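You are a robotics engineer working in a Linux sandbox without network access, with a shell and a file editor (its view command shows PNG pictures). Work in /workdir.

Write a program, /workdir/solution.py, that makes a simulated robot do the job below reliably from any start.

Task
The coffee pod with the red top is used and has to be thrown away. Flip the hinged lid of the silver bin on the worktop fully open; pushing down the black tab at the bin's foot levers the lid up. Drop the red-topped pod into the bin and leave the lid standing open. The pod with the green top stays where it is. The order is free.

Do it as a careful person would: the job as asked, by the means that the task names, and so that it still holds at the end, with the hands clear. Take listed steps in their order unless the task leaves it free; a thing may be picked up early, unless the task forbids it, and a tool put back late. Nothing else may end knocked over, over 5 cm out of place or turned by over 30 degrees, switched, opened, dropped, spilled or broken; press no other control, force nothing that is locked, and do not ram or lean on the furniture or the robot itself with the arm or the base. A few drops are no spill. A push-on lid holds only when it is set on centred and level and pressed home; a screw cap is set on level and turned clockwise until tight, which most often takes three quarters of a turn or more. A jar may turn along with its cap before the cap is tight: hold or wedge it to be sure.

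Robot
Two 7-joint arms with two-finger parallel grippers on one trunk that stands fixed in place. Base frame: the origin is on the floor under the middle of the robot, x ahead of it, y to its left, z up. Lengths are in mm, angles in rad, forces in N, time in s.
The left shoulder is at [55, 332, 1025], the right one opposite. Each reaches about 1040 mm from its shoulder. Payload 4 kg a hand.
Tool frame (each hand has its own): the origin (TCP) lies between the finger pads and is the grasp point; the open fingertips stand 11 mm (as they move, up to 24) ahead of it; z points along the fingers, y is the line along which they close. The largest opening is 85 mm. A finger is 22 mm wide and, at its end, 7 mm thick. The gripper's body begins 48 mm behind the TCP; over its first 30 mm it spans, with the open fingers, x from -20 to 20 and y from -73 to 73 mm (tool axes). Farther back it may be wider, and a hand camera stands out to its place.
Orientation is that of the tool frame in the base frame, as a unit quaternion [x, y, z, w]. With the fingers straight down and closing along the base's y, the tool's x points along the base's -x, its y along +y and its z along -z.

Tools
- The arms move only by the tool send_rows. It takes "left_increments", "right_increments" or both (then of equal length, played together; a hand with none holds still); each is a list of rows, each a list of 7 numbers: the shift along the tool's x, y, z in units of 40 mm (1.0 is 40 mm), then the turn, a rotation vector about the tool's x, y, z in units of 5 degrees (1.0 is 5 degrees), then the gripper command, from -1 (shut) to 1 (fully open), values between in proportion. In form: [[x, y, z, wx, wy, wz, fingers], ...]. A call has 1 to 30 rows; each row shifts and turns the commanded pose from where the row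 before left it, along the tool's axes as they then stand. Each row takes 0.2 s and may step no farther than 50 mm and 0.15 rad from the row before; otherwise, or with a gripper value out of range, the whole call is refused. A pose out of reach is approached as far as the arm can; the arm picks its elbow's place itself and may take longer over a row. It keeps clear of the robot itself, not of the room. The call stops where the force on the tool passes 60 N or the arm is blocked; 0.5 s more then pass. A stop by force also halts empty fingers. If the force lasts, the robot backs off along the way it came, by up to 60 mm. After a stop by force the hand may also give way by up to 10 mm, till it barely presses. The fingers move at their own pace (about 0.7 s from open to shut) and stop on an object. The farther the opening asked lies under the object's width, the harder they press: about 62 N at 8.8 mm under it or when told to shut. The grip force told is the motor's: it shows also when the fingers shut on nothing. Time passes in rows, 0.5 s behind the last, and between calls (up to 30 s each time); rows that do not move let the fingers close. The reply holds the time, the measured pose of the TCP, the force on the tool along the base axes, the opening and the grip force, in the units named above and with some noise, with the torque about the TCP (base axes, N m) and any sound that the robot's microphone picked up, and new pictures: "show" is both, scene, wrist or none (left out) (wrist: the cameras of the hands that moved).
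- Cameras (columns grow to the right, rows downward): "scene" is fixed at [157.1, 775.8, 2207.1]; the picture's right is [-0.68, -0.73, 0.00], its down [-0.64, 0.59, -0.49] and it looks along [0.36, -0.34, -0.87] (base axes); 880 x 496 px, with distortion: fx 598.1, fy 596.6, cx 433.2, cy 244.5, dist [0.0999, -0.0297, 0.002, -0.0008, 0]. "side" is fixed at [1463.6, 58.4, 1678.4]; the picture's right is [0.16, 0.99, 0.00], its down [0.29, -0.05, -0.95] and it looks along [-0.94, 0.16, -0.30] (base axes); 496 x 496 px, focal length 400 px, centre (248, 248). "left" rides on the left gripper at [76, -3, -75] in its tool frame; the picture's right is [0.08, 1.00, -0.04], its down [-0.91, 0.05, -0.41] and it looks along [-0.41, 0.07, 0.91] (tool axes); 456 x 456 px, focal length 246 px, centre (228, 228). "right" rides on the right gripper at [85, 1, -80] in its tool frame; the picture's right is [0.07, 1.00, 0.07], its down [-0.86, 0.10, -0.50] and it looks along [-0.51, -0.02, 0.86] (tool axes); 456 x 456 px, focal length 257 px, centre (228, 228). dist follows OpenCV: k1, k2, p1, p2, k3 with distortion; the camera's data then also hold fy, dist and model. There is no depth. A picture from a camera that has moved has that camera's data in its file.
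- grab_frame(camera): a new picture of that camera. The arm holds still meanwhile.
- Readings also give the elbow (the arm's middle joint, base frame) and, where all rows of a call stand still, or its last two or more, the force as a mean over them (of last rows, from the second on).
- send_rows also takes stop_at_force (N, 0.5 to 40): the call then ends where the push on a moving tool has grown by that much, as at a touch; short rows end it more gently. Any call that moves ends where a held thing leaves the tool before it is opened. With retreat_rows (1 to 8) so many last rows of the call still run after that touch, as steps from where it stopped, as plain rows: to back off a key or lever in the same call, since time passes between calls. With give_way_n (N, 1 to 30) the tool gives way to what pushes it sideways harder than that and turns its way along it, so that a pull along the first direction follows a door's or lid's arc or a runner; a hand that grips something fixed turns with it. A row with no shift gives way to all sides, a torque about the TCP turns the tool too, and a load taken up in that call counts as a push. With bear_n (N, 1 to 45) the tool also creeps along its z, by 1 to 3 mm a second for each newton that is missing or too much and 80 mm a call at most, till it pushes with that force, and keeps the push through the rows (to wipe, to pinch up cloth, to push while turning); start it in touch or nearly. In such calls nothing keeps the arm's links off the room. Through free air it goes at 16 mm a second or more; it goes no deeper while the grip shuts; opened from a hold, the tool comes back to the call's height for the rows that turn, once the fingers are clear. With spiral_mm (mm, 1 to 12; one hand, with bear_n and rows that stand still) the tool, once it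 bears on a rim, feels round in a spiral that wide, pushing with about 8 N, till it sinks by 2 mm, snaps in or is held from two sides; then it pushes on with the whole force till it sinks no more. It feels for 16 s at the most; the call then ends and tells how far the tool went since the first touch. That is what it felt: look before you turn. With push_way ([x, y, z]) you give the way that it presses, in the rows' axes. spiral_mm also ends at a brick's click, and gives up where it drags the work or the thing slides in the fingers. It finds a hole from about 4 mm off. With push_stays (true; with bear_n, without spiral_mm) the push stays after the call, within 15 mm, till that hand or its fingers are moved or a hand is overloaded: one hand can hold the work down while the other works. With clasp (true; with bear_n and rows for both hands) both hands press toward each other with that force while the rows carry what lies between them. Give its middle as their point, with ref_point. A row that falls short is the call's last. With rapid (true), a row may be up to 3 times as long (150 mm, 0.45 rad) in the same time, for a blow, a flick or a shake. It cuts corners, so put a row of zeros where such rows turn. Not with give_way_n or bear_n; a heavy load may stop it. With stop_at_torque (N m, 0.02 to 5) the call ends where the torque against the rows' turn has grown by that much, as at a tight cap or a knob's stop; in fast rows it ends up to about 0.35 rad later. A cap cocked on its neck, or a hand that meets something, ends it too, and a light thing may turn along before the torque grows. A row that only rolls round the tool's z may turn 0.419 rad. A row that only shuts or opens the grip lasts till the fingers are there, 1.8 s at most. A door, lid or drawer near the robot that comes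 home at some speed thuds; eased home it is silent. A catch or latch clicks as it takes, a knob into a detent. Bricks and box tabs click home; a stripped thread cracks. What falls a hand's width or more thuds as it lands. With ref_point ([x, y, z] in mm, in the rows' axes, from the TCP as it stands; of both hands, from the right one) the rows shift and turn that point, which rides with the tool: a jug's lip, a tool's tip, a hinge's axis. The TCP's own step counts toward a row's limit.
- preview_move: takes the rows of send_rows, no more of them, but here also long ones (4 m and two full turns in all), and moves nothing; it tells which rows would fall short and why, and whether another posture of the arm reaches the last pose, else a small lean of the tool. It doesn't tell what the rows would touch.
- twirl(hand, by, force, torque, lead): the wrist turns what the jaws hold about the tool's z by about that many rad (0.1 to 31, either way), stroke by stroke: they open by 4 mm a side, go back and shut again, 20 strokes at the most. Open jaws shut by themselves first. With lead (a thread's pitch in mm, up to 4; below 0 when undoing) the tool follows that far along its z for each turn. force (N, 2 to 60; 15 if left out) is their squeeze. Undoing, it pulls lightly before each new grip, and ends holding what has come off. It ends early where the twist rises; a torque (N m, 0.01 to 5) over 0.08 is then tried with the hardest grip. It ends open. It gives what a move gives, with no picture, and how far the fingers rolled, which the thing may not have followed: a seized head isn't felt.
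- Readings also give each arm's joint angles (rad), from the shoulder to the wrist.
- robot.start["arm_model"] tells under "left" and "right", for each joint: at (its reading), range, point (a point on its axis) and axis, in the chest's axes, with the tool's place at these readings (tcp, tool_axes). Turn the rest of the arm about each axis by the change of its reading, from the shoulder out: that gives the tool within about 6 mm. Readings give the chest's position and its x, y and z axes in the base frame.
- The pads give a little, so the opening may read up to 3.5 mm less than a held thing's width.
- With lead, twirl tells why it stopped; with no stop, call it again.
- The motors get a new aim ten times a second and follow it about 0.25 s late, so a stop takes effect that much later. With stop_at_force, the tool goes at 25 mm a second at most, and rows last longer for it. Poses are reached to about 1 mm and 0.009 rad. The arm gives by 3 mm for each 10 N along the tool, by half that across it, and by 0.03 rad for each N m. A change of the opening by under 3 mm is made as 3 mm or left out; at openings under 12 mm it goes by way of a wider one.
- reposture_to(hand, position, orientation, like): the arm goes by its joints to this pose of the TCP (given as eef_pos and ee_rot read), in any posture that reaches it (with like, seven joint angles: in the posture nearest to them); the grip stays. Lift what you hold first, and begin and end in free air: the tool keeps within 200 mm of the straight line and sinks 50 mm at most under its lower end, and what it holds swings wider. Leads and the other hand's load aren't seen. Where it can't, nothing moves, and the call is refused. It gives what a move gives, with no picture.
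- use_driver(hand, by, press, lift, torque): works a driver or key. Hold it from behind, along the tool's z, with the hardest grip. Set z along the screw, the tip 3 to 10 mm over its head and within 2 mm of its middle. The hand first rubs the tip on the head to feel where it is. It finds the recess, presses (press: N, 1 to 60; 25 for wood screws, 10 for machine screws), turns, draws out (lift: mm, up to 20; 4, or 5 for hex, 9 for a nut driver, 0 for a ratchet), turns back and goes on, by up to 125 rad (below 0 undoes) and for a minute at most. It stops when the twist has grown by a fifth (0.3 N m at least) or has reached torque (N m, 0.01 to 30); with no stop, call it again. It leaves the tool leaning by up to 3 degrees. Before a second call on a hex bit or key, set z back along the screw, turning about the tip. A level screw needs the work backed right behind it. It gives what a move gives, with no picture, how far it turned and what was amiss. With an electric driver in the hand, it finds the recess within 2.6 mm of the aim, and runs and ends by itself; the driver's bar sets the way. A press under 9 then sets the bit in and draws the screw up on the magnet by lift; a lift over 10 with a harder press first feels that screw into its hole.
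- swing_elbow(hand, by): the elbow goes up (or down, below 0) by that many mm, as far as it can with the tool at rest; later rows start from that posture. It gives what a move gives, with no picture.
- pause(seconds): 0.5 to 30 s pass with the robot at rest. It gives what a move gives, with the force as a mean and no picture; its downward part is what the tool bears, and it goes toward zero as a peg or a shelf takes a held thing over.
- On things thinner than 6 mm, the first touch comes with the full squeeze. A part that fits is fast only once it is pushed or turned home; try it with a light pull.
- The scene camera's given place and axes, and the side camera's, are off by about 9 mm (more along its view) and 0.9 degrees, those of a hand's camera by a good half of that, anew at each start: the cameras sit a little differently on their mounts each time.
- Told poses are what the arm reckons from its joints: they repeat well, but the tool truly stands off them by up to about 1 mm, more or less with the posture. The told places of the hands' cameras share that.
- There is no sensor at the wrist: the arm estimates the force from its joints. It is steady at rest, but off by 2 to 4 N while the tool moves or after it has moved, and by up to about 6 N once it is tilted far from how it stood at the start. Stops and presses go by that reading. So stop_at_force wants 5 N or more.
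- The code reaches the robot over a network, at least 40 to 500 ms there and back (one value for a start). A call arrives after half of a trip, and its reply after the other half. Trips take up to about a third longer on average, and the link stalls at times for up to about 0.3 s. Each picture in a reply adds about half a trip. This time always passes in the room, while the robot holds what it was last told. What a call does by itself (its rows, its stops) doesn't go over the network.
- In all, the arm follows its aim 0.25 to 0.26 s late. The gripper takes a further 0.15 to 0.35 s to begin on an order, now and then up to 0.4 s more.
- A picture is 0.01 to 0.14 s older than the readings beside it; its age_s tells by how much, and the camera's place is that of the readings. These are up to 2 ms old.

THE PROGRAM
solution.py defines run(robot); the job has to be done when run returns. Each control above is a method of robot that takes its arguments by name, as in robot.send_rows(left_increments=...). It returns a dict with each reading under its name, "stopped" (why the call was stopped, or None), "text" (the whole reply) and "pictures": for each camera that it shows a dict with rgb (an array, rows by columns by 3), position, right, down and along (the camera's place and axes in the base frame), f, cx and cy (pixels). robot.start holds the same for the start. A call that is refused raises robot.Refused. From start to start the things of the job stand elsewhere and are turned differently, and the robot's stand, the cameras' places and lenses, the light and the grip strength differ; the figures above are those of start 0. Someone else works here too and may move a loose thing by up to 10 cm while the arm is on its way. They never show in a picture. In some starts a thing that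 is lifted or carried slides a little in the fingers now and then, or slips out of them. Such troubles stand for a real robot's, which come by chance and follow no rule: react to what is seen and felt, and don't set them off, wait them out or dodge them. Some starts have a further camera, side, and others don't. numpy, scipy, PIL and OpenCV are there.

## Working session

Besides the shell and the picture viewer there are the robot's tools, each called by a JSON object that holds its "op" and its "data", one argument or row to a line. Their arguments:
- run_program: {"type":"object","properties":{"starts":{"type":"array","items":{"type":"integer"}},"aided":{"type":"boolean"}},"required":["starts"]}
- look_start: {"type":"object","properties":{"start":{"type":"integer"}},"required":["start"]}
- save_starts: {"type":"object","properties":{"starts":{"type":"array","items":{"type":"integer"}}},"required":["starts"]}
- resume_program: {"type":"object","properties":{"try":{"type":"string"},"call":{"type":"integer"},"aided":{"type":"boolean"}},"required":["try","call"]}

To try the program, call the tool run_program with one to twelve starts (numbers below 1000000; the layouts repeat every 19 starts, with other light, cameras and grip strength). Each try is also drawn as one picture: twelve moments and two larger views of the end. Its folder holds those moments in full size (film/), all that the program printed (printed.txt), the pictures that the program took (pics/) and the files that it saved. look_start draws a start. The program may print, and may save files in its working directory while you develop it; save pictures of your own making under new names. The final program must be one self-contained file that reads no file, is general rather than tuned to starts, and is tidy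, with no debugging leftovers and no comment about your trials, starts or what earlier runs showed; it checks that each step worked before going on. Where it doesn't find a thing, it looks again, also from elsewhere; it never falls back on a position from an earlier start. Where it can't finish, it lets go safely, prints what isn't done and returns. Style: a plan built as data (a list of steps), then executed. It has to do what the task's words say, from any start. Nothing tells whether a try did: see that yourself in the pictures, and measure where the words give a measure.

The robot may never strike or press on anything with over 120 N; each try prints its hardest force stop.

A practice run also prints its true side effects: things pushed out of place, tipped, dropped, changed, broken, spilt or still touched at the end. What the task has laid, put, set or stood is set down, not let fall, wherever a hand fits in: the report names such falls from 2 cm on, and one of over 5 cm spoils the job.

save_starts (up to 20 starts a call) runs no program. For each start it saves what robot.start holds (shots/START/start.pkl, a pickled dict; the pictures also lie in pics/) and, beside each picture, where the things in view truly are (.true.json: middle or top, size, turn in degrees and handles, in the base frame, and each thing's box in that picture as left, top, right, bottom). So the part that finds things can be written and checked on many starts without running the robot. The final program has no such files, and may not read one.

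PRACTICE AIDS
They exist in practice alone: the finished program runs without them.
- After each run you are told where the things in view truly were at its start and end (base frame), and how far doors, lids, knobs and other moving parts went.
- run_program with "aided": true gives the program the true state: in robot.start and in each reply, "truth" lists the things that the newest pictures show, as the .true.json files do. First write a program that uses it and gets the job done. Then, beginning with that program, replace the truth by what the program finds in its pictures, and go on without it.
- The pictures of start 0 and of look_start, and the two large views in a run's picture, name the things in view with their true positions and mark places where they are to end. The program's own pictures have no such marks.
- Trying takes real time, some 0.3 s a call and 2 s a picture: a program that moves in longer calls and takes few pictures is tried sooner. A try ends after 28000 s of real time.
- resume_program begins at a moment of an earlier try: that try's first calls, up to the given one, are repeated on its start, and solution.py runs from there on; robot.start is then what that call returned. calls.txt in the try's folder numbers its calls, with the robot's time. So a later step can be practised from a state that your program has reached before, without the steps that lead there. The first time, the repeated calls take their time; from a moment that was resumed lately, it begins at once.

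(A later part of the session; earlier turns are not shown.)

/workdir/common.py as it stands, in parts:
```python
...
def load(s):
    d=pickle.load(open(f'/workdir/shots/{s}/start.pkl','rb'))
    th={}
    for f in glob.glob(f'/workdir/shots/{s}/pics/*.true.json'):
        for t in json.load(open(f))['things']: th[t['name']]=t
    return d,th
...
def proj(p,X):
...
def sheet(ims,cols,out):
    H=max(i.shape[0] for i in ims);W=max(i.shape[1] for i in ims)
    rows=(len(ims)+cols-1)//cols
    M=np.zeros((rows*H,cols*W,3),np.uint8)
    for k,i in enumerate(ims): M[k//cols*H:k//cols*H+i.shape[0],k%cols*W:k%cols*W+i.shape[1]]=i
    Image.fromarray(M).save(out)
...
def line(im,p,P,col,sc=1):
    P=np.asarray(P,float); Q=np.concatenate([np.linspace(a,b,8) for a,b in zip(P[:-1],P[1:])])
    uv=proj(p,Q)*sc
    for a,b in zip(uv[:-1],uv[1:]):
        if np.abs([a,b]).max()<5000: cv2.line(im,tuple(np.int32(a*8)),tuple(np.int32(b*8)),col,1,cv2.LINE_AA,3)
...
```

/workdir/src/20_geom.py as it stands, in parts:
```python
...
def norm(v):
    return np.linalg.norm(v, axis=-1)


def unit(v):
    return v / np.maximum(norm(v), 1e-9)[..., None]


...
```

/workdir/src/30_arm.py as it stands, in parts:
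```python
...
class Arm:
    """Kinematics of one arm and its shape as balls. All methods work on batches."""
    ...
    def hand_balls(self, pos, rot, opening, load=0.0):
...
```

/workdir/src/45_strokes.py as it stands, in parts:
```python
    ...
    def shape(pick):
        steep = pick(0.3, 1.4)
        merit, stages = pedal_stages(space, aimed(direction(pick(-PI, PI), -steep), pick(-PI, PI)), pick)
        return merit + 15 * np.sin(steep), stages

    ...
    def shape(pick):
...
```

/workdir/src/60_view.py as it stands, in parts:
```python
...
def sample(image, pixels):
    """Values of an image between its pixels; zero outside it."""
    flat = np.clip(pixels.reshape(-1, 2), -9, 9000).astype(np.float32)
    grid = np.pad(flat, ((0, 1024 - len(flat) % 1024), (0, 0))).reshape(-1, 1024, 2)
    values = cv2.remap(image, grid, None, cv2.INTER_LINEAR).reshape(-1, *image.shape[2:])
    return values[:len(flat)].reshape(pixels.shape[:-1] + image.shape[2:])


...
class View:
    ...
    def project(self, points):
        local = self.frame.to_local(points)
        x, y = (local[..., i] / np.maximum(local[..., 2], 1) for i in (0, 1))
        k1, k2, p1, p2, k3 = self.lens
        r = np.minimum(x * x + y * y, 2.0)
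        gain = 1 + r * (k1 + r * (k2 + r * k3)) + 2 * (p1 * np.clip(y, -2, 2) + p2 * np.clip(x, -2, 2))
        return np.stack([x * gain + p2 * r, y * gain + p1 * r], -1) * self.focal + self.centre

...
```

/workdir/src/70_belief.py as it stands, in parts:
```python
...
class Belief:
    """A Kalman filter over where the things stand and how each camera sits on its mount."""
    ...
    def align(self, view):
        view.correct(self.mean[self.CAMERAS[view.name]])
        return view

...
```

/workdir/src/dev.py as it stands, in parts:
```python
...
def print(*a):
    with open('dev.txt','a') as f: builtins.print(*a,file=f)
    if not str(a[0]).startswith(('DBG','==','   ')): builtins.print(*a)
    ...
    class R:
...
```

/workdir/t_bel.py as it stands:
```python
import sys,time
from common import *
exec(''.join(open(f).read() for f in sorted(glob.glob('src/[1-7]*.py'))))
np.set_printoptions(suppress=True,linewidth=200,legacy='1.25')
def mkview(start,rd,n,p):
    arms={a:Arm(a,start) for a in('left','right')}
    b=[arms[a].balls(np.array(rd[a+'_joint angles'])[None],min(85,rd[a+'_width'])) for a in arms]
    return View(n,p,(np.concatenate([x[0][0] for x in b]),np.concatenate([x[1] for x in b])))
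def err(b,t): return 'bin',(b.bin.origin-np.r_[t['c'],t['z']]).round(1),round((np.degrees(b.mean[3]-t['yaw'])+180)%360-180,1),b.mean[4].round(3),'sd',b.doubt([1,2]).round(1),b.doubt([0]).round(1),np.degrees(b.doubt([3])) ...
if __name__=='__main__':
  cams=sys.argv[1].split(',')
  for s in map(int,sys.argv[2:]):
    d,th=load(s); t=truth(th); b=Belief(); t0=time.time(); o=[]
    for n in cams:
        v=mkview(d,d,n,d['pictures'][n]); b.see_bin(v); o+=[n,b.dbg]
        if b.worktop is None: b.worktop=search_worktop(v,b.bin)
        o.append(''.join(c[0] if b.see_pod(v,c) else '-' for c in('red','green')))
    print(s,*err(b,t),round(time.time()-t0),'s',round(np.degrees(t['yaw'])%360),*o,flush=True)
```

```bash
cd /workdir && cat src/80_job.py
```

```text
# ------------------------------------------------------------------------------------ the steps

class Job:
    """The steps of the job. Each checks its own outcome and raises Trouble where it fell short."""

    def __init__(self, robot):
        self.robot, self.readings = robot, dict(robot.start)
        self.hands = [Hand(name, robot, self.readings) for name in ("left", "right")]
        self.fixed_cameras = [name for name in ("scene", "side") if name in robot.start["pictures"]]
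        self.belief = Belief()
        self.views = []                                         # the first pictures and the latest
        self.on_pedal = self.on_lid = self.on_pod = None        # each a hand and its stroke
        self.carry = None                                       # the stroke that follows the grasp
        self.lid_open = self.pod_touched = self.pod_heard = self.pod_binned = False

    # Looking

    def look(self, *hands):
        """New pictures from the fixed cameras and from these hands."""
        balls = [hand.arm.balls(hand.posture[None], hand.opening) for hand in self.hands]
        arms = np.concatenate([centres[0] for centres, _ in balls]), np.concatenate([radii for _, radii in balls])
        names = self.fixed_cameras + [hand.name for hand in hands]
        views = [View(name, self.robot.grab_frame(camera=name)["pictures"][name], arms) for name in names]
        self.views += map(self.belief.admit, views)
        del self.views[4:-15]
        return views

    def study(self, views, pods=("red", "green")):
        """Bring the belief up to date. Returns what the pictures showed."""
        seen = set()
        for view in views:
            if self.belief.see_bin(view):
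                seen.add("bin")
            if self.belief.worktop:
                seen.update(colour for colour in pods if self.belief.see_pod(view, colour))
        return seen

    def look_closely(self, target, side, distance, hands=None, strictness=80):
        """Bring a hand's camera before the target, if one gets there, and take pictures."""
        choice = self.choose(hands or self.hands, lambda hand: view_strokes(
            self.space(hand), hand.posture, target, side, distance, strictness))
        if not choice:
            return self.look(*self.hands)
        self.travel(*choice)
        return self.look(choice[0])

    def spot_pod(self, views):
        """Whether a hand's picture shows the red pod. Once it has been touched, it may well lie on its side."""
        ways = [lambda view: self.belief.see_pod(view, "red"), self.belief.see_fallen_pod]
        self.study(views, pods=("green",))
        return any(see(view) for see in (ways[::-1] if self.pod_touched else ways)
                   for view in views if view.name not in self.fixed_cameras)

    def look_into_bin(self):
        """Whether the pod shows on the bin's floor."""
        views = self.look_closely(self.belief.bin.to_base(90 * UP), UP, 400, strictness=400)
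        self.study(views, pods=())
        return any(pod_shows_in_bin(view, self.belief.bin) for view in views if view.name not in self.fixed_cameras)

    # Getting about

    def other(self, hand):
        return self.hands[hand is self.hands[0]]

    def space(self, hand, other_postures=(), pods=("red", "green")):
        """What the hand has to keep clear of now, with the other arm in each of those postures."""
        belief, other = self.belief, self.other(hand)
        centres = [other.arm.shoulder[None]]
        radii = [[110.0]]
        for colour in sorted(belief.found.intersection(pods)):
            centres.append(belief.pod(colour).to_base([POD_HEIGHT / 2 * UP]))
            radii.append([POD_BULK + belief.doubt(belief.PODS[colour])])
        for posture in other_postures:
            balls = other.arm.balls(posture[None], other.opening)
            centres.append(balls[0][0])
            radii.append(balls[1] + 15)
        return Space(hand.arm, belief.worktop, belief.basket, belief.bin, (belief.lid,),
                     (np.concatenate(centres), np.concatenate(radii)), hand.opening,
                     doubt=max(belief.doubt(belief.BIN) - 5, 0))

    @staticmethod
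    def choose(hands, strokes_for):
        """The hand with the best stroke, and that stroke; or None."""
        options = [(hand, stroke) for hand in hands for stroke in strokes_for(hand)[:1]]
        return max(options, key=lambda option: option[1].score, default=None)

    def travel(self, hand, stroke, may_ask=True):
        """Take the hand through free air to where the stroke begins."""
        other, loaded = self.other(hand), hand.holds()
        may_ask &= not other.way_out
        if may_ask:
            self.make_room(other, stroke)
        for margin in (40, 35, 30, 25, 20, 15, 12):
            space = self.space(hand, [other.posture], pods=("green",) if loaded else ("red", "green"))
            way = find_way(replace(space, load=POD_BULK * loaded), hand.posture, stroke.postures[0], margin)
            if not way and may_ask:
                self.rest(other)
                may_ask = False
            if way and (self.follow(hand, way, loaded) or stroke.works_from(hand.posture)):
                return
        raise Trouble(f"the {hand.name} arm finds no free way")

    @staticmethod
    def follow(hand, way, loaded):
        """Returns whether the arm kept to the way up to its end."""
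        for a, b in zip(way, way[1:]):
            for posture in short_legs(hand.arm, a, b):
                before = hand.posture
                stopped = hand.swing(posture)
                if loaded:
                    hand.hold_on()
                if stopped:
                    hand.swing(before)
                    raise Trouble(f"the {hand.name} arm was stopped on its way: {stopped}")
                if np.abs(hand.posture - posture).max() > 0.3:
                    print("DBG strayed", (hand.posture - posture).round(2))
                    return False
        return True

    def rest(self, hand):
        """Draw the hand back beside its shoulder."""
        belief = self.belief
        things = [belief.bin.origin] + [belief.pod(colour).origin for colour in belief.PODS if colour in belief.found]
        space = self.space(hand, [self.other(hand).posture])
        for stroke in rest_strokes(space, hand.posture, np.array(things))[:1]:
            self.travel(hand, stroke, may_ask=False)

    def make_room(self, hand, stroke):
        """Draw the hand back if it is in the way of the other hand's stroke."""
        if self.space(hand, stroke.postures).clearance(hand.posture[None])[0] < 15:
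            self.rest(hand)

    def leave_bin(self, hand):
        if norm((hand.pos - self.belief.bin.origin)[:2]) < 330:
            self.rest(hand)

    def adjusted(self, stroke, old, new):
        """The stroke, fitted to a closer look at its thing."""
        fitted = stroke.following(old, new)
        if norm(fitted.pos - stroke.pos).max() > 12:
            raise Trouble("it doesn't stand where it was seen before")
        return fitted

    def let_go(self):
        """Take the fingers off whatever they touch."""
        for hand in sorted(self.hands, key=lambda hand: -hand.pos[2]):
            if hand.way_out and not hand.holds() and hand.opening != SHUT:
                hand.grip(max(hand.opening, RELEASE))
            hand.back_off()
        if self.belief.lid < LID_STANDS:
            self.belief.lid = 0.0

    # The bin

    def find_bin(self):
        if self.views:
            for hand in self.hands:
                hand.glide([hand.pos + [-50, 40 * np.sign(hand.pos[1]), 50]], [turn([0, -0.25, 0]) @ hand.rot])
        views, belief = self.look(*self.hands), self.belief
        if "bin" not in self.study(views):
            raise Trouble("no picture shows the bin")
        belief.worktop = search_worktop(map(belief.align, views), belief.bin)
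        for view in views:
            for colour in belief.PODS:
                belief.see_pod(view, colour)
        if belief.see_lid(views) and belief.lid < LID_STANDS:
            belief.lid = 0.0
        belief.basket = search_basket(map(belief.align, views), belief.worktop)

    def inspect_bin(self):
        """Look at the pedal's side of the bin from close by, which also tells how the cameras sit."""
        belief = self.belief
        for bearing in (0.0, 0.9, -0.9, 2.0, -2.0):
            front = belief.bin.axes[:, 0]
            if "heading" not in belief.found:
                front = unit((belief.bin.origin - self.views[0].frame.origin) * [1, 1, 0])
            side = turn(bearing * UP) @ front
            self.study(self.look_closely(belief.bin.origin + 145 * side + 130 * UP, side + 0.9 * UP, 330))
            wanted = {"heading"} if abs(bearing) > 1 else {"heading", "green"}
            if wanted <= belief.found and belief.doubt(belief.BIN + belief.LEVEL) < 6:
                belief.worktop = search_worktop(map(belief.align, self.views), belief.bin)
                return
        raise Trouble("the pictures don't show the pedal clearly")

    def find_basket(self):
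        """Narrow down where the wire basket stands, if it is near enough to hamper an arm."""
        belief = self.belief
        low, high = belief.basket = search_basket(map(belief.align, self.views), belief.worktop)
        middle = belief.worktop.to_base((low + high) / 2 + BASKET_BOW[1] * UP)
        hand = min(self.hands, key=lambda hand: norm(hand.arm.shoulder - middle))
        if norm(high - low) > 80 and norm(hand.arm.shoulder - middle) < 700:
            self.look_closely(middle, 1.2 * UP - belief.worktop.axes @ [0.4, 1, 0], 450, [hand])
            belief.basket = search_basket(map(belief.align, self.views), belief.worktop)

    def share_out_work(self):
        """Pick a hand for the pedal and the other for the lid; else one hand for both."""
        pairs = []
        for hand in self.hands:
            other = self.other(hand)
            pushes = distinct(push_strokes(self.space(other), other.posture, LID_BY_PEDAL), 25)
            presses = distinct(pedal_strokes(self.space(hand), hand.posture), 8) if pushes else []
            for rank, press in enumerate(presses):
                space = replace(self.space(other, press.postures), opening=SHUT, lid_angles=())
                clear = [push for push in pushes if space.clearance(push.postures).min() > 15]
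                if not clear and rank < 2:
                    clear = push_strokes(space, other.posture, LID_BY_PEDAL)
                pairs += [(1.5 * press.score + push.score, (hand, press), (other, push)) for push in clear[:1]]
        if pairs:
            _, self.on_pedal, self.on_lid = max(pairs, key=lambda pair: pair[0])
        else:
            self.on_lid = None
            self.on_pedal = self.choose(self.hands, lambda hand: catch_strokes(self.space(hand), hand.posture))
        if not self.on_pedal:
            raise Trouble("no hand reaches the pedal")

    def press_pedal(self):
        hand, stroke = self.on_pedal
        other = self.other(hand)
        sweep = replace(self.space(other), lid_angles=tuple(np.linspace(0, LID_OPEN, 7)))
        if sweep.clearance(other.posture[None])[0] < 30:
            self.rest(other)
        hand.grip(SHUT)
        self.travel(hand, stroke)
        if "bin" not in self.study(self.look(hand)):
            raise Trouble("no picture shows the bin")
        stroke = self.adjusted(stroke, stroke.bin, self.belief.bin)
        bottom = stroke.pos[1]
        hand.way_out = stroke.pos[:1], stroke.rot[:1]
        hand.glide([bottom + (PEDAL_TRAVEL + 12) * UP], stroke.rot[:1], step=10)
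        hand.glide([bottom + 2 * UP], step=3, stop_at_force=40)
        for _ in range(9):
            height = hand.pos[2]
            hand.glide([hand.pos - 2.5 * UP], step=1.3)
            if height - hand.pos[2] < 1.3:
                break
        print("DBG pedal", (hand.pos - bottom).round(1), hand.read("ft_force"))
        if abs(hand.pos[2] - bottom[2]) > 12:
            raise Trouble("the pedal did not go down to its stop")
        self.belief.lid = LID_BY_PEDAL
        if self.belief.see_lid(self.look()) and self.belief.lid < LID_BY_PEDAL - 0.2:
            raise Trouble("the pedal did not lift the lid")
        self.belief.lid = LID_BY_PEDAL
        self.belief.feel_level(hand.pos[2] - bottom[2])

    def catch_lid(self):
        """Leave the pedal, get under the lid while it sinks, and lift it on to its stop."""
        hand, stroke = self.on_pedal
        stroke = stroke.following(stroke.bin, self.belief.bin)
        if hand.whip(stroke.pos[2:6], stroke.rot[2:6]):
            hand.way_out = [hand.pos + 60 * self.belief.bin.axes[:, 0]], None
            raise Trouble("the hand was stopped on its way to the lid")
        self.belief.lid = LID_CAUGHT
        if self.belief.see_lid(self.look()) and self.belief.lid == 0:
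            hand.way_out = stroke.pos[7:8], stroke.rot[7:8]
            raise Trouble("the lid shut before the hand was under it")
        self.ease_lid(hand, stroke.pos[7:], stroke.rot[7:])

    def push_lid(self):
        """With a free hand, push the raised lid on to its stop."""
        def strokes_for(hand):
            other = self.other(hand)
            near = self.on_lid[1].postures[0] if other.way_out else hand.posture
            return push_strokes(self.space(hand, [other.posture] if other.way_out else []), near, self.belief.lid)

        choice = self.choose([hand for hand in self.hands if not hand.way_out], strokes_for)
        if not choice:
            raise Trouble("no free hand reaches the lid")
        hand, stroke = self.on_lid = choice
        hand.grip(SHUT)
        self.travel(hand, stroke)
        self.study(self.look(), pods=())
        stroke = self.adjusted(stroke, stroke.bin, self.belief.bin)
        self.ease_lid(hand, stroke.pos[1:], stroke.rot[1:])

    def ease_lid(self, hand, pos, rot):
        """Follow the lid's arc, the last bit slowly, and back off from the stop."""
        stopped = hand.glide(pos[:-2], rot[:-2], step=10)
        if not stopped:
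            hand.glide(pos[-2:-1], rot[-2:-1], step=4, stop_at_force=9)
        print("DBG lid", stopped, self.readings["stopped"], (hand.pos - pos[-2]).round(1), hand.read("ft_force"))
        hand.way_out = [hand.pos + pos[-1] - pos[-2]], None
        if stopped:
            raise Trouble(f"the hand was stopped at the lid: {stopped}")
        self.belief.lid = LID_OPEN

    def check_lid(self):
        """Measure the lid's angle. Where the first pictures leave doubt, a hand looks from the side."""
        belief, views = self.belief, self.look(*self.hands)
        self.study(views, pods=())
        if not belief.see_lid(views) or LID_STANDS < belief.lid < LID_AT_STOP:
            side = belief.bin.axes[:, 1] * np.sign(belief.bin.to_local(np.zeros(3))[1])
            views += self.look_closely(belief.bin.to_base([-60, 0, 450]), side + 0.3 * UP, 400)
            if not belief.see_lid(views):
                raise Trouble("the pictures don't show how far the lid is open")
        self.lid_open = belief.lid > LID_AT_STOP
        if not self.lid_open:
            raise Trouble(f"the lid stands at {np.degrees(belief.lid):.0f} degrees")

    # The pod

    def find_pod(self):
        views = self.look(self.on_pod[0]) if self.on_pod else self.look()
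        if not (self.spot_pod(views) if self.on_pod else "red" in self.study(views)):
            self.hunt_for_pod(views)

    def hunt_for_pod(self, views):
        """Look closely wherever the red pod is likeliest to be after the pictures so far, and in the bin."""
        def note_lead(foot, margin):
            chance[norm(places - foot).argmin()] += 0.3 * np.exp(15 * min(margin, 0.05))

        belief, fixed = self.belief, len(self.fixed_cameras)
        places = belief.resting_places(20)
        nearness = np.exp(-(norm(places[:, None] - places) / 130) ** 2)
        trail = [belief.bin.origin] + [belief.pod("red").origin] * ("red" in belief.found)
        chance = np.exp(-norm(places[:, None] - trail).min(1) / 300)
        chance, unvisited = chance / chance.sum(), np.ones(len(places))
        note_lead(*belief.guess_fallen_pod(views[:fixed], self.views[:fixed]))
        for k in range(12):
            for view in views[fixed:]:
                plain = seen_from_above(view, belief.bin, belief.lid, places[:, None] + ring(24, 0)[::9]).all(1)
                chance[plain & (norm(places - view.frame.origin) < 450)] *= 0.05
                note_lead(*belief.guess_fallen_pod([view]))
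            best = (nearness @ (chance * unvisited)).argmax()
            unvisited *= 1 - 0.95 * nearness[best]
            views = self.look_closely(places[best] + 20 * UP, UP + 0.4 * unit(places[best] - belief.bin.origin), 280)
            if self.spot_pod(views):
                return
            self.pod_binned = self.pod_touched and k in (0, 11) and self.look_into_bin()
            if self.pod_binned:
                return
        raise Trouble("no picture shows the red pod")

    def choose_grasp(self):
        """Pick a hand and a grasp, best one from which a short way leads into the bin."""
        foot, fallen = self.belief.pod("red").origin, self.belief.pod_fallen
        for cramped in (False, True):
            grasps = [(hand, grasp) for hand in self.hands for grasp in distinct(
                grasp_strokes(self.space(hand, pods=("green",)), hand.posture, foot, fallen, cramped), 3)]
            for onward in (carry_strokes, detour_strokes):
                ways = [(grasp.score + carry.score, (hand, grasp), carry) for hand, grasp in grasps
                        for carry in onward(grasp.spaces[0], grasp.postures[-1])[:1]]
                if ways:
                    _, self.on_pod, self.carry = max(ways, key=lambda way: way[0])
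                    return
        raise Trouble("no hand reaches both the red pod and the bin")

    def pick_up_pod(self):
        (hand, stroke), pod = self.on_pod, self.belief.pod("red")
        self.leave_bin(self.other(hand))
        self.make_room(self.other(hand), self.carry)
        hand.grip(stroke.spaces[0].opening)
        self.travel(hand, stroke)
        if not self.spot_pod(self.look(hand)):
            raise Trouble("the red pod is no longer there")
        self.adjusted(self.carry, self.carry.bin, self.belief.bin)
        stroke = self.adjusted(stroke, pod, self.belief.pod("red"))
        hand.way_out, self.pod_touched = (stroke.pos[:1], stroke.rot[:1]), True
        if hand.glide(stroke.pos[:2], stroke.rot[:2], step=5, stop_at_force=10):
            raise Trouble("the fingers met something beside the pod")
        hand.hold_on()
        hand.way_out = stroke.pos[2:], stroke.rot[2:]
        hand.glide(*hand.way_out, step=15)
        hand.hold_on()
        hand.way_out = None

    def drop_pod(self):
        hand, stroke = self.on_pod[0], self.carry
        if stroke.lead_in and np.abs(hand.posture - stroke.lead_in[0]).max() < 0.2:
            self.follow(hand, stroke.lead_in, loaded=True)
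        if not stroke.works_from(hand.posture):
            print("DBG replan", (hand.posture - (stroke.lead_in or stroke.postures)[0]).round(2))
            strokes = drop_strokes(self.space(hand, pods=("green",)), hand.posture)
            if not strokes:
                raise Trouble("the hand doesn't reach the bin's mouth")
            stroke = strokes[0]
            self.travel(hand, stroke)
        stopped = hand.glide(stroke.pos[:-1], stroke.rot[:-1], step=30)
        print("DBG carried", len(stroke.pos), (hand.posture - stroke.postures[-2]).round(2), (hand.pos - stroke.pos[-2]).round(1))
        hand.hold_on()
        if stopped:
            raise Trouble(f"the hand was stopped on its way to the bin: {stopped}")
        views = self.look()
        self.study(views, pods=())
        if self.belief.see_lid(views) and self.belief.lid < LID_STANDS:
            self.lid_open = False
            raise Trouble("the lid has shut")
        stroke = self.adjusted(stroke, stroke.bin, self.belief.bin)
        hand.way_out = stroke.pos[-2:-1], stroke.rot[-2:-1]
        hand.glide(stroke.pos[-1:], stroke.rot[-1:], step=12)
        if hand.holds() and norm(hand.pos - stroke.pos[-1]) > 20:
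            raise Trouble("the hand did not get into the bin's mouth")
        print("DBG drop", hand.read("width"), hand.read("grasp_force"))
        hand.grip(RELEASE)
        self.pod_heard = "thud" in self.readings["text"]
        print("DBG heard", self.pod_heard)
        hand.back_off()

    def check_pod(self):
        """The pod has to show in the bin, or at least have been heard to land and be gone from the worktop."""
        self.pod_binned = (any(self.look_into_bin() for _ in range(2))
                           or self.pod_heard and "red" not in self.study(self.look(*self.hands)))
        if not self.pod_binned:
            raise Trouble("the red pod doesn't show in the bin")

    def put_pod_back(self):
        hand, stroke = self.on_pod
        self.travel(hand, stroke)
        hand.way_out = stroke.pos[:1], stroke.rot[:1]
        hand.glide(stroke.pos[1:2] - 3 * UP, stroke.rot[1:2], step=5, stop_at_force=8)
        hand.grip(stroke.spaces[0].opening)
        hand.back_off()

    def clear_hands(self):
        for hand in sorted(self.hands, key=lambda hand: -hand.pos[2]):
            self.leave_bin(hand)
```

```bash
cd /workdir && cat src/90_run.py src/dev.py lint.py summ.py; ls
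```

```text
# ------------------------------------------------------------------------------------- the plan

@dataclass(frozen=True)
class Step:
    action: object
    again_from: object                  # the action to go back to when this one fails
    needed: object = lambda job: True
    tries: int = 4
    vital: bool = True                  # whether the plan ends when the tries are used up


def lid_is_down(job):
    return job.belief.lid < LID_STANDS


def pod_is_held(job):
    return any(hand.holds() for hand in job.hands)


def pod_is_due(job):
    return not job.pod_binned and not lid_is_down(job)


def pod_is_to_fetch(job):
    return pod_is_due(job) and not pod_is_held(job)


PLAN = [
    Step(Job.find_bin, Job.find_bin),
    Step(Job.inspect_bin, Job.inspect_bin, tries=3),
    Step(Job.find_basket, Job.find_basket, lid_is_down, tries=1, vital=False),
    Step(Job.put_pod_back, Job.put_pod_back, lambda job: lid_is_down(job) and pod_is_held(job)),
    Step(Job.share_out_work, Job.inspect_bin, lid_is_down, tries=6),
    Step(Job.press_pedal, Job.inspect_bin, lid_is_down, tries=5),
    Step(Job.catch_lid, Job.inspect_bin, lambda job: lid_is_down(job) and not job.on_lid, tries=6),
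    Step(Job.push_lid, Job.inspect_bin, lambda job: job.belief.lid < LID_AT_STOP and not job.lid_open),
    Step(Job.let_go, Job.let_go),
    Step(Job.check_lid, Job.share_out_work, lambda job: not job.lid_open, vital=False),
    Step(Job.find_pod, Job.find_pod, pod_is_to_fetch, tries=2),
    Step(Job.choose_grasp, Job.find_pod, pod_is_to_fetch),
    Step(Job.pick_up_pod, Job.find_pod, pod_is_to_fetch, tries=10),
    Step(Job.drop_pod, Job.put_pod_back, pod_is_due, tries=7),
    Step(Job.check_pod, Job.find_pod, pod_is_due),
    Step(Job.clear_hands, Job.clear_hands, vital=False),
    Step(Job.check_lid, Job.share_out_work, tries=2),
]
GIVING_UP = [
    Step(Job.put_pod_back, Job.put_pod_back, pod_is_held),
    Step(Job.clear_hands, Job.clear_hands, lambda job: job.belief.basket),
]


def carry_out(plan, job):
    """Returns whether the plan was gone through to its end."""
    actions, failures, at = [step.action for step in plan], [0] * len(plan), 0
    while at < len(plan):
        step, following = plan[at], at + 1
        try:
            if step.needed(job):
                step.action(job)
        except (Trouble, job.robot.Refused) as trouble:
            print(f"{step.action.__name__}: {trouble}")
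            job.let_go()
            failures[at] += 1
            if failures[at] < step.tries:
                following = actions.index(step.again_from)
            elif step.vital:
                return False
        at = following
    return True


def run(robot):
    job = Job(robot)
    if not carry_out(PLAN, job):
        carry_out(GIVING_UP, job)
    if not job.lid_open:
        print("Not done: the lid does not stand fully open.")
    if not job.pod_binned:
        print("Not done: the red pod is not in the bin.")


# ---- development only
import pickle,time,functools
np.set_printoptions(suppress=True,linewidth=200,legacy='1.25')
LOG=[];MOVES=[]
import builtins
def print(*a):
    with open('dev.txt','a') as f: builtins.print(*a,file=f)
    if not str(a[0]).startswith(('DBG','==','   ')): builtins.print(*a)
_swing=Hand.swing
def _sw(h,q):
    q0=h.posture; r=_swing(h,q); MOVES.append((h.name,q0,q,h.posture,np.array(h.readings[('left' if h.name=='right' else 'right')+'_joint angles']))); return r
Hand.swing=_sw
def _wrap(cls,name,after):
    f=getattr(cls,name)
    @functools.wraps(f)
    def g(self,*a,**k):
        t0=time.process_time(); r='raised'
        try:
            r=f(self,*a,**k); return r
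        finally: after(self,a,r,time.process_time()-t0)
    setattr(cls,name,g); return g
def _st(job,a,r,dt,n):
    b=job.belief
    print(f"== {n} t={job.readings['t']} cpu={dt:.1f} bin",b.bin.origin.round(1),np.degrees(b.mean[3]).round(1),b.mean[4].round(3),'sd',b.doubt([0,1,2]).round(1),'lid',np.degrees(b.lid).round(1),'red',b.mean[6:8].round(1),sorted(b.found),b.basket and np.r_[b.basket[0][:2],b.basket[1][:2]],[x and (x[0].name,round(x[1].score)) for x in(job.on_pedal,job.on_lid,job.on_pod)],r or '')
_new={s.action:None for s in PLAN}
for _f in _new: _new[_f]=_wrap(Job,_f.__name__,functools.partial(_st,n=_f.__name__))
PLAN=[replace(s,action=_new[s.action],again_from=_new[s.again_from]) for s in PLAN]
_wrap(Belief,'see_lid',lambda b,a,r,dt:print('   lid',r,b.dbg))
_wrap(Belief,'guess_fallen_pod',lambda b,a,r,dt:print('   fallen',[v.name for v in a[0]],r))
_wrap(Job,'look_into_bin',lambda j,a,r,dt:print('DBG inbin',r,np.round(pod_shows_in_bin.dbg,2)))
_wrap(Job,'study',lambda j,a,r,dt:print('   study',[v.name for v in a[0]],r))
_wrap(Job,'travel',lambda j,a,r,dt:print('   travel',a[0].name,a[0].pos.round(),round(a[1].score),f"t={j.readings['t']} cpu={dt:.1f}",r or ''))
_wrap(Job,'look',lambda j,a,r,dt:LOG.append(dict(rd={k:v for k,v in j.readings.items() if k not in('pictures','text','arm_model')},mean=j.belief.mean.copy(),cov=j.belief.cov.copy(),lid=j.belief.lid,pics=[(v.name,v._pic) for v in r],worktop=j.belief.worktop and (j.belief.worktop.origin,j.belief.worktop.axes))))
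_wrap(View,'__init__',lambda v,a,r,dt:setattr(v,'_pic',a[1]))
_run=run
def run(robot):
    class R:
        start=robot.start; Refused=robot.Refused
        def __getattr__(s,k):
            def call(**a):
                r=getattr(robot,k)(**a)
                for l in r['text'].split('\n'):
                    if ':' not in l and l.strip() and k!='grab_frame' or 'sound' in l or 'heard' in l: print('NOTE',r.get('t'),k,l[:150])
                return r
            return call
    try: _run(R())
    finally: pickle.dump((robot.start,LOG),open('log.pkl','wb')); pickle.dump(MOVES,open('moves.pkl','wb'))
import ast,builtins,sys
src=open('solution.py').read(); t=ast.parse(src)
defs=set(dir(builtins)); uses=set(); attrs=set(); fn=set()
for n in ast.walk(t):
    if isinstance(n,ast.Name): (defs if isinstance(n.ctx,ast.Store) else uses).add(n.id)
    elif isinstance(n,(ast.FunctionDef,ast.ClassDef)): defs.add(n.name); fn.add(n.name)
    elif isinstance(n,ast.arg): defs.add(n.arg)
    elif isinstance(n,ast.alias): defs.add(n.asname or n.name)
    elif isinstance(n,ast.ExceptHandler): defs.add(n.name)
    elif isinstance(n,ast.Attribute): attrs.add(n.attr)
print('undefined',uses-defs,'unused',{d for d in defs-uses-attrs-set(dir(builtins)) if d and d[0]!='_'})
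print('long',[i+1 for i,l in enumerate(src.split('# ---- development')[0].split('\n')) if len(l)>120])
import sys,re,glob
for d in sorted(glob.glob(f'runs/{sys.argv[1]}*')):
    t=open(d+'/dev.txt').read()
    pos=[(m[1],[round(float(x)) for x in m[2].split()[:2]]) for m in re.finditer(r'== (\w+) t=\S+ cpu=\S+ bin \[(.*?)\]',t)]
    ch=[(b[0],b[1]) for a,b in zip([(0,[0,0])]+pos,pos) if max(abs(a[1][0]-b[1][0]),abs(a[1][1]-b[1][1]))>2]
    print(d[5:],ch,pos[-1][1]); print('    ',' | '.join(re.sub(r'\s+',' ',l[4:]) for l in t.split('\n') if re.match('DBG (pedal|lid|inbin|drop|replan|strayed|refused)',l)))
alt1.py
alt2.py
an1.py
an2.py
an3.py
an4.py
build.sh
calib.py
calib2.py
camfix.pkl
common.py
dbg1.py
dbg2.py
e1.py
e2.py
e3.py
ed.py
exp_flick.py
feas.py
feas2.py
feas3.py
feas4.py
feas5.py
inset.pkl
lint.py
mkbel.py
mkin.py
mkset.py
mont.py
ov.py
ov2.py
par.sh
pics
runs
shots
show.py
solution.py
src
src_bak1
start0
summ.py
t_209.py
t_all.py
t_basket.py
t_bel.py
t_cl.py
t_fall.py
t_fall2.py
t_find.py
t_hand.py
t_hand2.py
t_in.py
t_in2.py
t_in3.py
t_lid.py
t_neg.py
t_ov.py
t_rep.py
t_set.py
t_slip.py
t_wt.py
t_wt1.py
t_wt2.py
t_x.py
v
```

View /workdir/v/a.png

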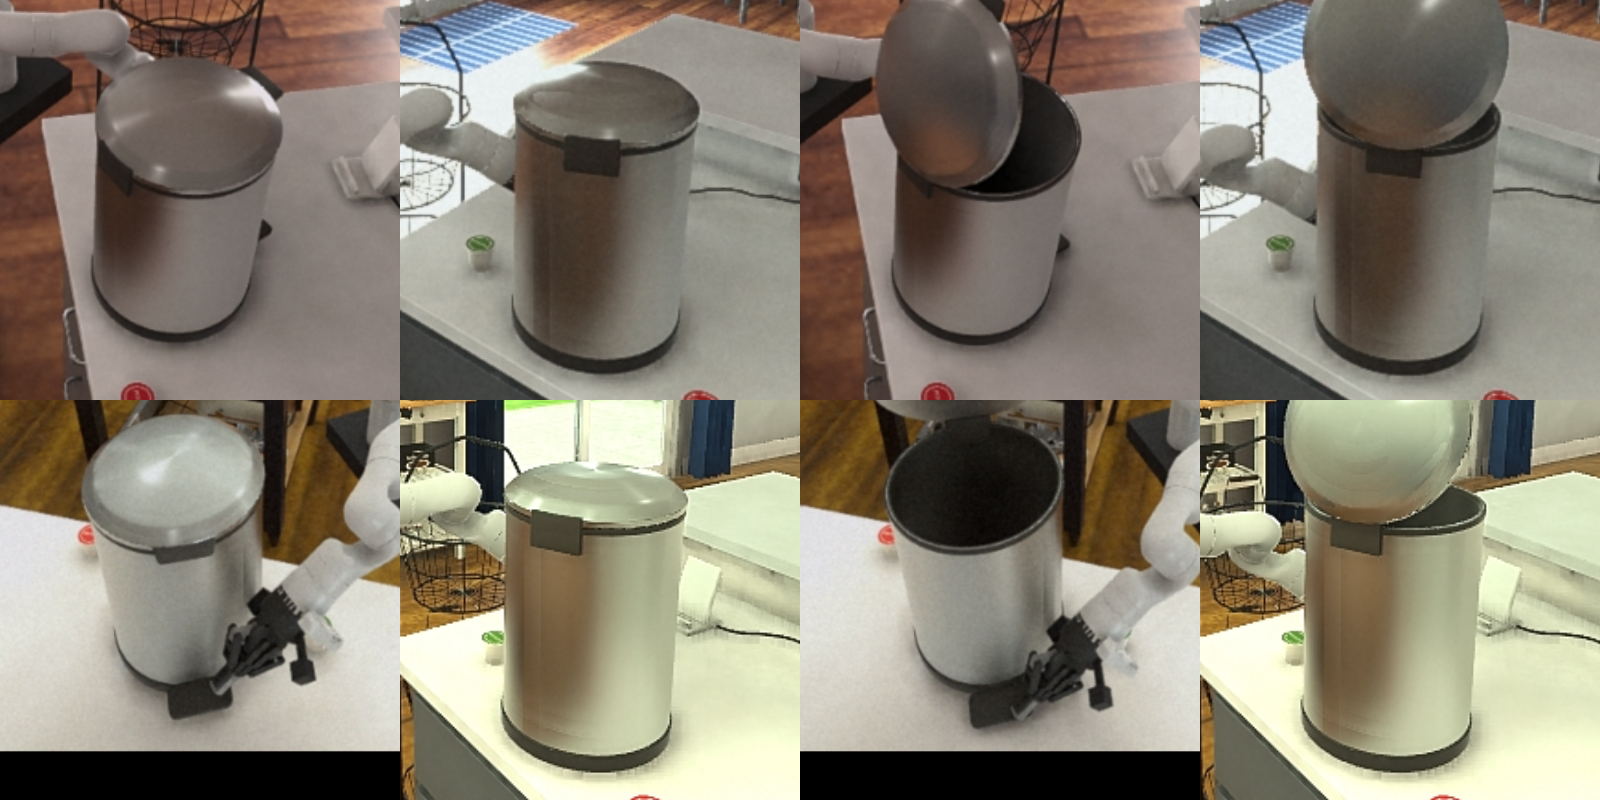

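```bash
cd /workdir && cat t_cl.py feas.py feas5.py common.py par.sh; ls runs | tail -30
```

```text
from t_bel import *
ims=[]
for d in sys.argv[1:]:
    s=int(d.split('start')[1]); st,L=pickle.load(open(d+'/log.pkl','rb')); t=truth(load(s%19)[1])
    k=[i for i,e in enumerate(L) if e['lid']][0]
    for e in L[k-1:k+1]:
        n=L[k-1]['pics'][-1][0]; arm=Arm(n,st); q=np.array(e['rd'][n+'_joint angles'])
        c,r=arm.balls(q[None],0.); B=Frame(np.r_[t['c'],e['mean'][0]],turn(t['yaw']*UP))
        g=drum_distance(B.to_local(c[0]),125,0,345)-r; pos,rot=arm.pose(q[None])
        print(d,n,q.round(2),[(i,round(g[i]),((c[0,i]-pos[0])@rot[0]).round().tolist(),r[i]) for i in np.argsort(g)[:5]],'bin in tool',((B.to_base([0,0,B.to_local(c[0,g.argmin()])[2]])-pos[0])@rot[0]).round())
        for nn,p in e['pics']:
            if nn in('scene','side'):
                v=mkview(st,e['rd'],nn,p); cc=B.to_base([60,0,170]); u=v.project(cc); kk=400/(600*v.pixels_per_mm(cc))
                ims.append(cv2.warpAffine(p['rgb'],np.array([[kk,0,200-kk*u[0]],[0,kk,200-kk*u[1]]]),(400,400)))
sheet(ims,4,'v/a.png')
import sys,time,subprocess
from t_bel import *
def setup(s):
    d,th=load(s); t=truth(th); O,A=room(s); W=Frame(O,A)
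    B=Frame(np.r_[t['c'],t['z']],turn([0,0,t['yaw']])); red=np.r_[t['red'],t['z']+22]
    arms={n:Arm(n,d) for n in('left','right')}; Q={n:np.array(d[n+'_joint angles']) for n in arms}
    return d,W,B,red,W.to_base([136,-156,22]),arms,Q
if __name__=='__main__':
  for s in map(int,sys.argv[1:]):
    d,W,B,red,green,arms,Q=setup(s); out=[];t0=time.time()
    b=Belief(); V=[mkview(d,d,n,d['pictures'][n]) for n in('scene','left','right')]
    for v in V: b.see_bin(v)
    W2=search_worktop(b.align(V[0]),b.bin)
    K=search_basket([b.align(v) for v in V],W2); out+=[(W2.origin-W.origin).round(),np.degrees(turn_between(W.axes,W2.axes)[2]).round(1),K[0][:2],K[1][:2],search_basket.dbg.round(2)]
    for n in arms:
        sp=Space(arms[n],W2,K,B,(0,),(np.array([red,green]),np.array([33,33])))
        op=replace(sp,lid_angles=(LID_OPEN,),others=(green[None],np.array([33])))
        r=[pedal_strokes(sp,Q[n]),push_strokes(sp,Q[n],LID_BY_PEDAL),catch_strokes(sp,Q[n]),grasp_strokes(op,Q[n],red+11*UP),drop_strokes(op,Q[n])]
        out.append(n[0]+' '+' '.join(k+':'+(str(round(a[0].score)) if a else '-') for k,a in zip('ped push catch grasp drop'.split(),r)))
    print(s,*out,round(time.time()-t0,1),flush=True)
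from t_bel import *
from feas import setup
def view2(space, posture, target, side, distance, askance=0.0):
    def shape(pick):
        back = unit(unit(side) + pick(0, 1.3)[:, None] * direction(pick(-PI, PI), np.arcsin(pick(-1, 1))))
        far = pick(0.85, 1.7)
        offs = askance*np.c_[pick(-.55,0),0*far,0*far]; off=norm(offs)
        gaze = unit(space.arm.gaze + offs)
        rot = aimed(-back, pick(-PI, PI)) @ np.swapaxes(aimed(gaze, 0*off),1,2)
        eye = target + distance * back * far[:, None]
        merit = W8 * (back @ unit(side) - 1) - 50 * np.abs(far - 1) - 20*off
        merit[hidden_by_bin(space.bin, space.lid_angles[-1], eye, target)] = 2 * UNFIT
        return merit, [(space, eye - rot @ space.arm.eye, rot)]
    return best_strokes(shape, posture, least=20, ample=50, detour=5)
for s in map(int,sys.argv[1:]):
    d,W,B,red,green,arms,Q=setup(s); out=[];t0=time.time()
    K=(np.array([320,185,0.]),np.array([356,229,0.]))
    for W8,ask in((400,.45),):
      res=[]
      for rep in range(3):
        best=None
        for n in arms:
            o=arms['left' if n=='right' else 'right']
            op=Space(arms[n],W,K,B,(LID_OPEN,),(np.array([green,o.shoulder]),np.array([34,110])),opening=RELEASE)
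            for st in view2(op,Q[n],B.to_base(90*UP),UP,400,ask)[:1]:
                if not best or st.score>best[0]: best=(st.score,n,B.to_local(st.pos[0]+st.rot[0]@arms[n].eye))
        res.append(best and (best[1][0],round(norm(best[2][:2])),round(best[2][2])))
      print(s,W8,ask,res,flush=True)
import pickle,json,glob,numpy as np
def load(s):
    d=pickle.load(open(f'/workdir/shots/{s}/start.pkl','rb'))
    th={}
    for f in glob.glob(f'/workdir/shots/{s}/pics/*.true.json'):
        for t in json.load(open(f))['things']: th[t['name']]=t
    return d,th
def truth(th):
    l=th['trash can lid']; h=np.array(l['handles'][0]); p=np.array(l['pivot'])
    u=(h-p)[:2]; u/=np.linalg.norm(u)
    c=np.array(l['centre'][:2])-0.7*u
    z=th['dark roast pod']['foot_top_z'][0]
    return dict(c=c,yaw=np.arctan2(u[1],u[0]),z=z,red=np.array(th['dark roast pod']['centre'][:2]),green=np.array(th['house blend pod']['centre'][:2]) if 'house blend pod' in th else None)
import cv2
from PIL import Image
def proj(p,X):
    X=np.asarray(X,float)-p['position']
    z=X@p['along']; x=X@p['right']/z; y=X@p['down']/z
    if p.get('dist') is not None:
        k1,k2,p1,p2,k3=p['dist']; r=np.minimum(x*x+y*y,2.2)
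        g=1+k1*r+k2*r*r+k3*r**3
        x,y=x*g+2*p1*x*y+p2*(r+2*x*x),y*g+p1*(r+2*y*y)+2*p2*x*y
    uv=np.stack([p['cx']+p['f']*x,p['cy']+p.get('fy',p['f'])*y],-1)
    uv[z<=0]=-1e4
    return uv
def ortho(p,O,ex,ey,nx,ny,res):
    i,j=np.meshgrid(np.arange(nx),np.arange(ny))
    X=np.asarray(O,float)+i[...,None]*res*np.asarray(ex,float)+j[...,None]*res*np.asarray(ey,float)
    uv=proj(p,X).astype(np.float32)
    return cv2.remap(p['rgb'],uv[...,0],uv[...,1],cv2.INTER_LINEAR)
def sheet(ims,cols,out):
    H=max(i.shape[0] for i in ims);W=max(i.shape[1] for i in ims)
    rows=(len(ims)+cols-1)//cols
    M=np.zeros((rows*H,cols*W,3),np.uint8)
    for k,i in enumerate(ims): M[k//cols*H:k//cols*H+i.shape[0],k%cols*W:k%cols*W+i.shape[1]]=i
    Image.fromarray(M).save(out)
def loadpic(path):
    p={k:(np.array(v) if isinstance(v,list) else v) for k,v in json.load(open(path[:-4]+'.json')).items()}
    p['rgb']=np.array(Image.open(path).convert('RGB')); return p
def room(s):
    d,th=load(s%19); t=truth(th)
    if s%19==9: g=np.array([435.,-244.]); a=np.radians(-6.7)
    else: g=t['green']; a=np.radians(th['house blend pod']['yaw']+90)
    A=np.array([[np.cos(a),-np.sin(a),0],[np.sin(a),np.cos(a),0],[0,0,1]])
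    return np.r_[g,t['z']]-A@np.array([136,-156,0]),A
def line(im,p,P,col,sc=1):
    P=np.asarray(P,float); Q=np.concatenate([np.linspace(a,b,8) for a,b in zip(P[:-1],P[1:])])
    uv=proj(p,Q)*sc
    for a,b in zip(uv[:-1],uv[1:]):
        if np.abs([a,b]).max()<5000: cv2.line(im,tuple(np.int32(a*8)),tuple(np.int32(b*8)),col,1,cv2.LINE_AA,3)
def boxlines(lo,hi):
    c=lambda z:[[lo[0],lo[1],z],[hi[0],lo[1],z],[hi[0],hi[1],z],[lo[0],hi[1],z],[lo[0],lo[1],z]]
    return [c(lo[2]),c(hi[2])]+[[a,b] for a,b in zip(c(lo[2]),c(hi[2]))]
def circ(x,y,z,r):
    t=np.linspace(0,2*np.pi,25); return np.c_[x+r*np.cos(t),y+r*np.sin(t),z+0*t]
def ray(p,uv):
    K=np.array([[p['f'],0,p['cx']],[0,p.get('fy',p['f']),p['cy']],[0,0,1]])
    x,y=cv2.undistortPoints(np.array([[uv]],float),K,np.array(p.get('dist',np.zeros(5)),float))[0,0]
    d=x*p['right']+y*p['down']+p['along']; return d/np.linalg.norm(d)
def tri(rays):
    M=sum(np.eye(3)-np.outer(d,d) for o,d in rays); b=sum((np.eye(3)-np.outer(d,d))@o for o,d in rays)
    X=np.linalg.solve(M,b); return X,[round(float(np.linalg.norm(np.cross(X-o,d)))) for o,d in rays]
export OMP_NUM_THREADS=1; python $1 0 > v/b0.txt 2>&1 & python $1 1 > v/b1.txt 2>&1; wait; cat v/b0.txt v/b1.txt > v/b.txt
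016_start246
017_start229
017_start230
017_start231
017_start232
017_start240
017_start241
017_start242
017_start243
017_start244
017_start246
018_start248
018_start250
018_start253
018_start255
018_start259
018_start263
025_start250
026_start1041
026_start1092
026_start250
026_start259
026_start304
026_start306
026_start307
026_start308
026_start309
026_start311
026_start314
026_start315
```

```bash
cd /workdir && cat t_bel.py | head -30; cat > t_blk.py <<'E'
from t_bel import *
import glob
c=[]
for d in sorted(glob.glob('runs/026*')):
    st,L=pickle.load(open(d+'/log.pkl','rb'))
    for i,e in enumerate(L):
        for nn,p in e['pics']:
            for n in('left','right'):
                if nn==n: continue
                pos=np.array(e['rd'][n+'_eef_pos']); R=Rotation.from_quat(e['rd'][n+'_ee_rot']).as_matrix()
                X=pos+R@[-30,0,-130]; w=X-np.array(p['position']); u=proj({k:(np.array(v) if isinstance(v,list) else v) for k,v in p.items()},X[None])[0]
                H,W=p['rgb'].shape[:2]
                if 60<u[0]<W-60 and 60<u[1]<H-60:
                    a=unit(w)@R
                    c.append((p['f']/norm(w),a,d,i,nn,n))
ims=[]
for test in (lambda a:abs(a[1])>0.9, lambda a:a[0]>0.85):
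  seen=set();k=0
  for sc,a,d,i,nn,n in sorted(c,key=lambda x:-x[0]):
    if not test(a) or (d,nn,n) in seen: continue
    seen.add((d,nn,n)); k+=1
    if k>6: break
    st,L=pickle.load(open(d+'/log.pkl','rb')); e=L[i]; p=dict(e['pics'])[nn]
    v=mkview(st,e['rd'],nn,p); b=Belief(); b.mean=L[-1]['mean']; b.align(v)
    pos=np.array(e['rd'][n+'_eef_pos']); R=Rotation.from_quat(e['rd'][n+'_ee_rot']).as_matrix()
    side=abs(a[1])>0.9
    I,J=np.meshgrid(np.arange(500),np.arange(500)); h=(I-250)*0.6; z=-260+J*0.6
    P=np.stack([h,0*h,z],-1) if side else np.stack([-50+0*h,h,z],-1)
    im=(np.sqrt(sample(v.rgb,v.project(pos+P@R.T)))*255).astype(np.uint8).copy()
    for t in range(-140,141,20): cv2.line(im,(int(250+t/.6),490),(int(250+t/.6),500 if t%100 else 470),(255,0,0),1)
    for t in range(-260,41,20): cv2.line(im,(0,int((t+260)/.6)),(10 if t%100 else 30,int((t+260)/.6)),(255,0,0),1)
    cs,rs=Arm(n,st).hand_balls(np.zeros((1,3)),np.eye(3)[None],float(e['rd'][n+'_width']))
    for cc,r in zip(cs[0],rs): cv2.circle(im,(int(250+cc[0 if side else 1]/.6),int((cc[2]+260)/.6)),int(r/.6),(0,255,0),1)
    ims.append(im); print(d,i,nn,n,round(sc,2),a.round(2))
sheet(ims,4,'v/a.png')
E
OMP_NUM_THREADS=1 python t_blk.py
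```

```text
import sys,time
from common import *
exec(''.join(open(f).read() for f in sorted(glob.glob('src/[1-7]*.py'))))
np.set_printoptions(suppress=True,linewidth=200,legacy='1.25')
def mkview(start,rd,n,p):
    arms={a:Arm(a,start) for a in('left','right')}
    b=[arms[a].balls(np.array(rd[a+'_joint angles'])[None],min(85,rd[a+'_width'])) for a in arms]
    return View(n,p,(np.concatenate([x[0][0] for x in b]),np.concatenate([x[1] for x in b])))
def err(b,t): return 'bin',(b.bin.origin-np.r_[t['c'],t['z']]).round(1),round((np.degrees(b.mean[3]-t['yaw'])+180)%360-180,1),b.mean[4].round(3),'sd',b.doubt([1,2]).round(1),b.doubt([0]).round(1),np.degrees(b.doubt([3])).round(1),'red',(b.mean[6:8]-t['red']).round(1)
if __name__=='__main__':
  cams=sys.argv[1].split(',')
  for s in map(int,sys.argv[2:]):
    d,th=load(s); t=truth(th); b=Belief(); t0=time.time(); o=[]
    for n in cams:
        v=mkview(d,d,n,d['pictures'][n]); b.see_bin(v); o+=[n,b.dbg]
        if b.worktop is None: b.worktop=search_worktop(v,b.bin)
        o.append(''.join(c[0] if b.see_pod(v,c) else '-' for c in('red','green')))
    print(s,*err(b,t),round(time.time()-t0),'s',round(np.degrees(t['yaw'])%360),*o,flush=True)
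runs/026_start259 1 scene left 0.5 [0.11 0.93 0.35]
runs/026_start314 11 side right 0.43 [ 0.24 -0.92  0.3 ]
runs/026_start1041 9 side right 0.42 [ 0.1  -0.91  0.39]
runs/026_start1092 6 scene right 0.41 [-0.16 -0.97  0.16]
runs/026_start315 1 scene right 0.41 [-0.14 -0.98  0.11]
runs/026_start259 2 side left 0.41 [0.12 0.99 0.01]
runs/026_start1041 3 scene left 0.48 [ 0.93 -0.04  0.35]
runs/026_start315 5 scene right 0.4 [ 0.92 -0.26  0.3 ]
runs/026_start309 3 scene left 0.34 [ 0.98 -0.01  0.22]
runs/026_start1092 1 side left 0.33 [ 0.94  0.32 -0.14]
runs/026_start309 3 side left 0.33 [ 0.95  0.29 -0.13]
runs/026_start308 2 side left 0.33 [ 0.93 -0.01 -0.37]
```

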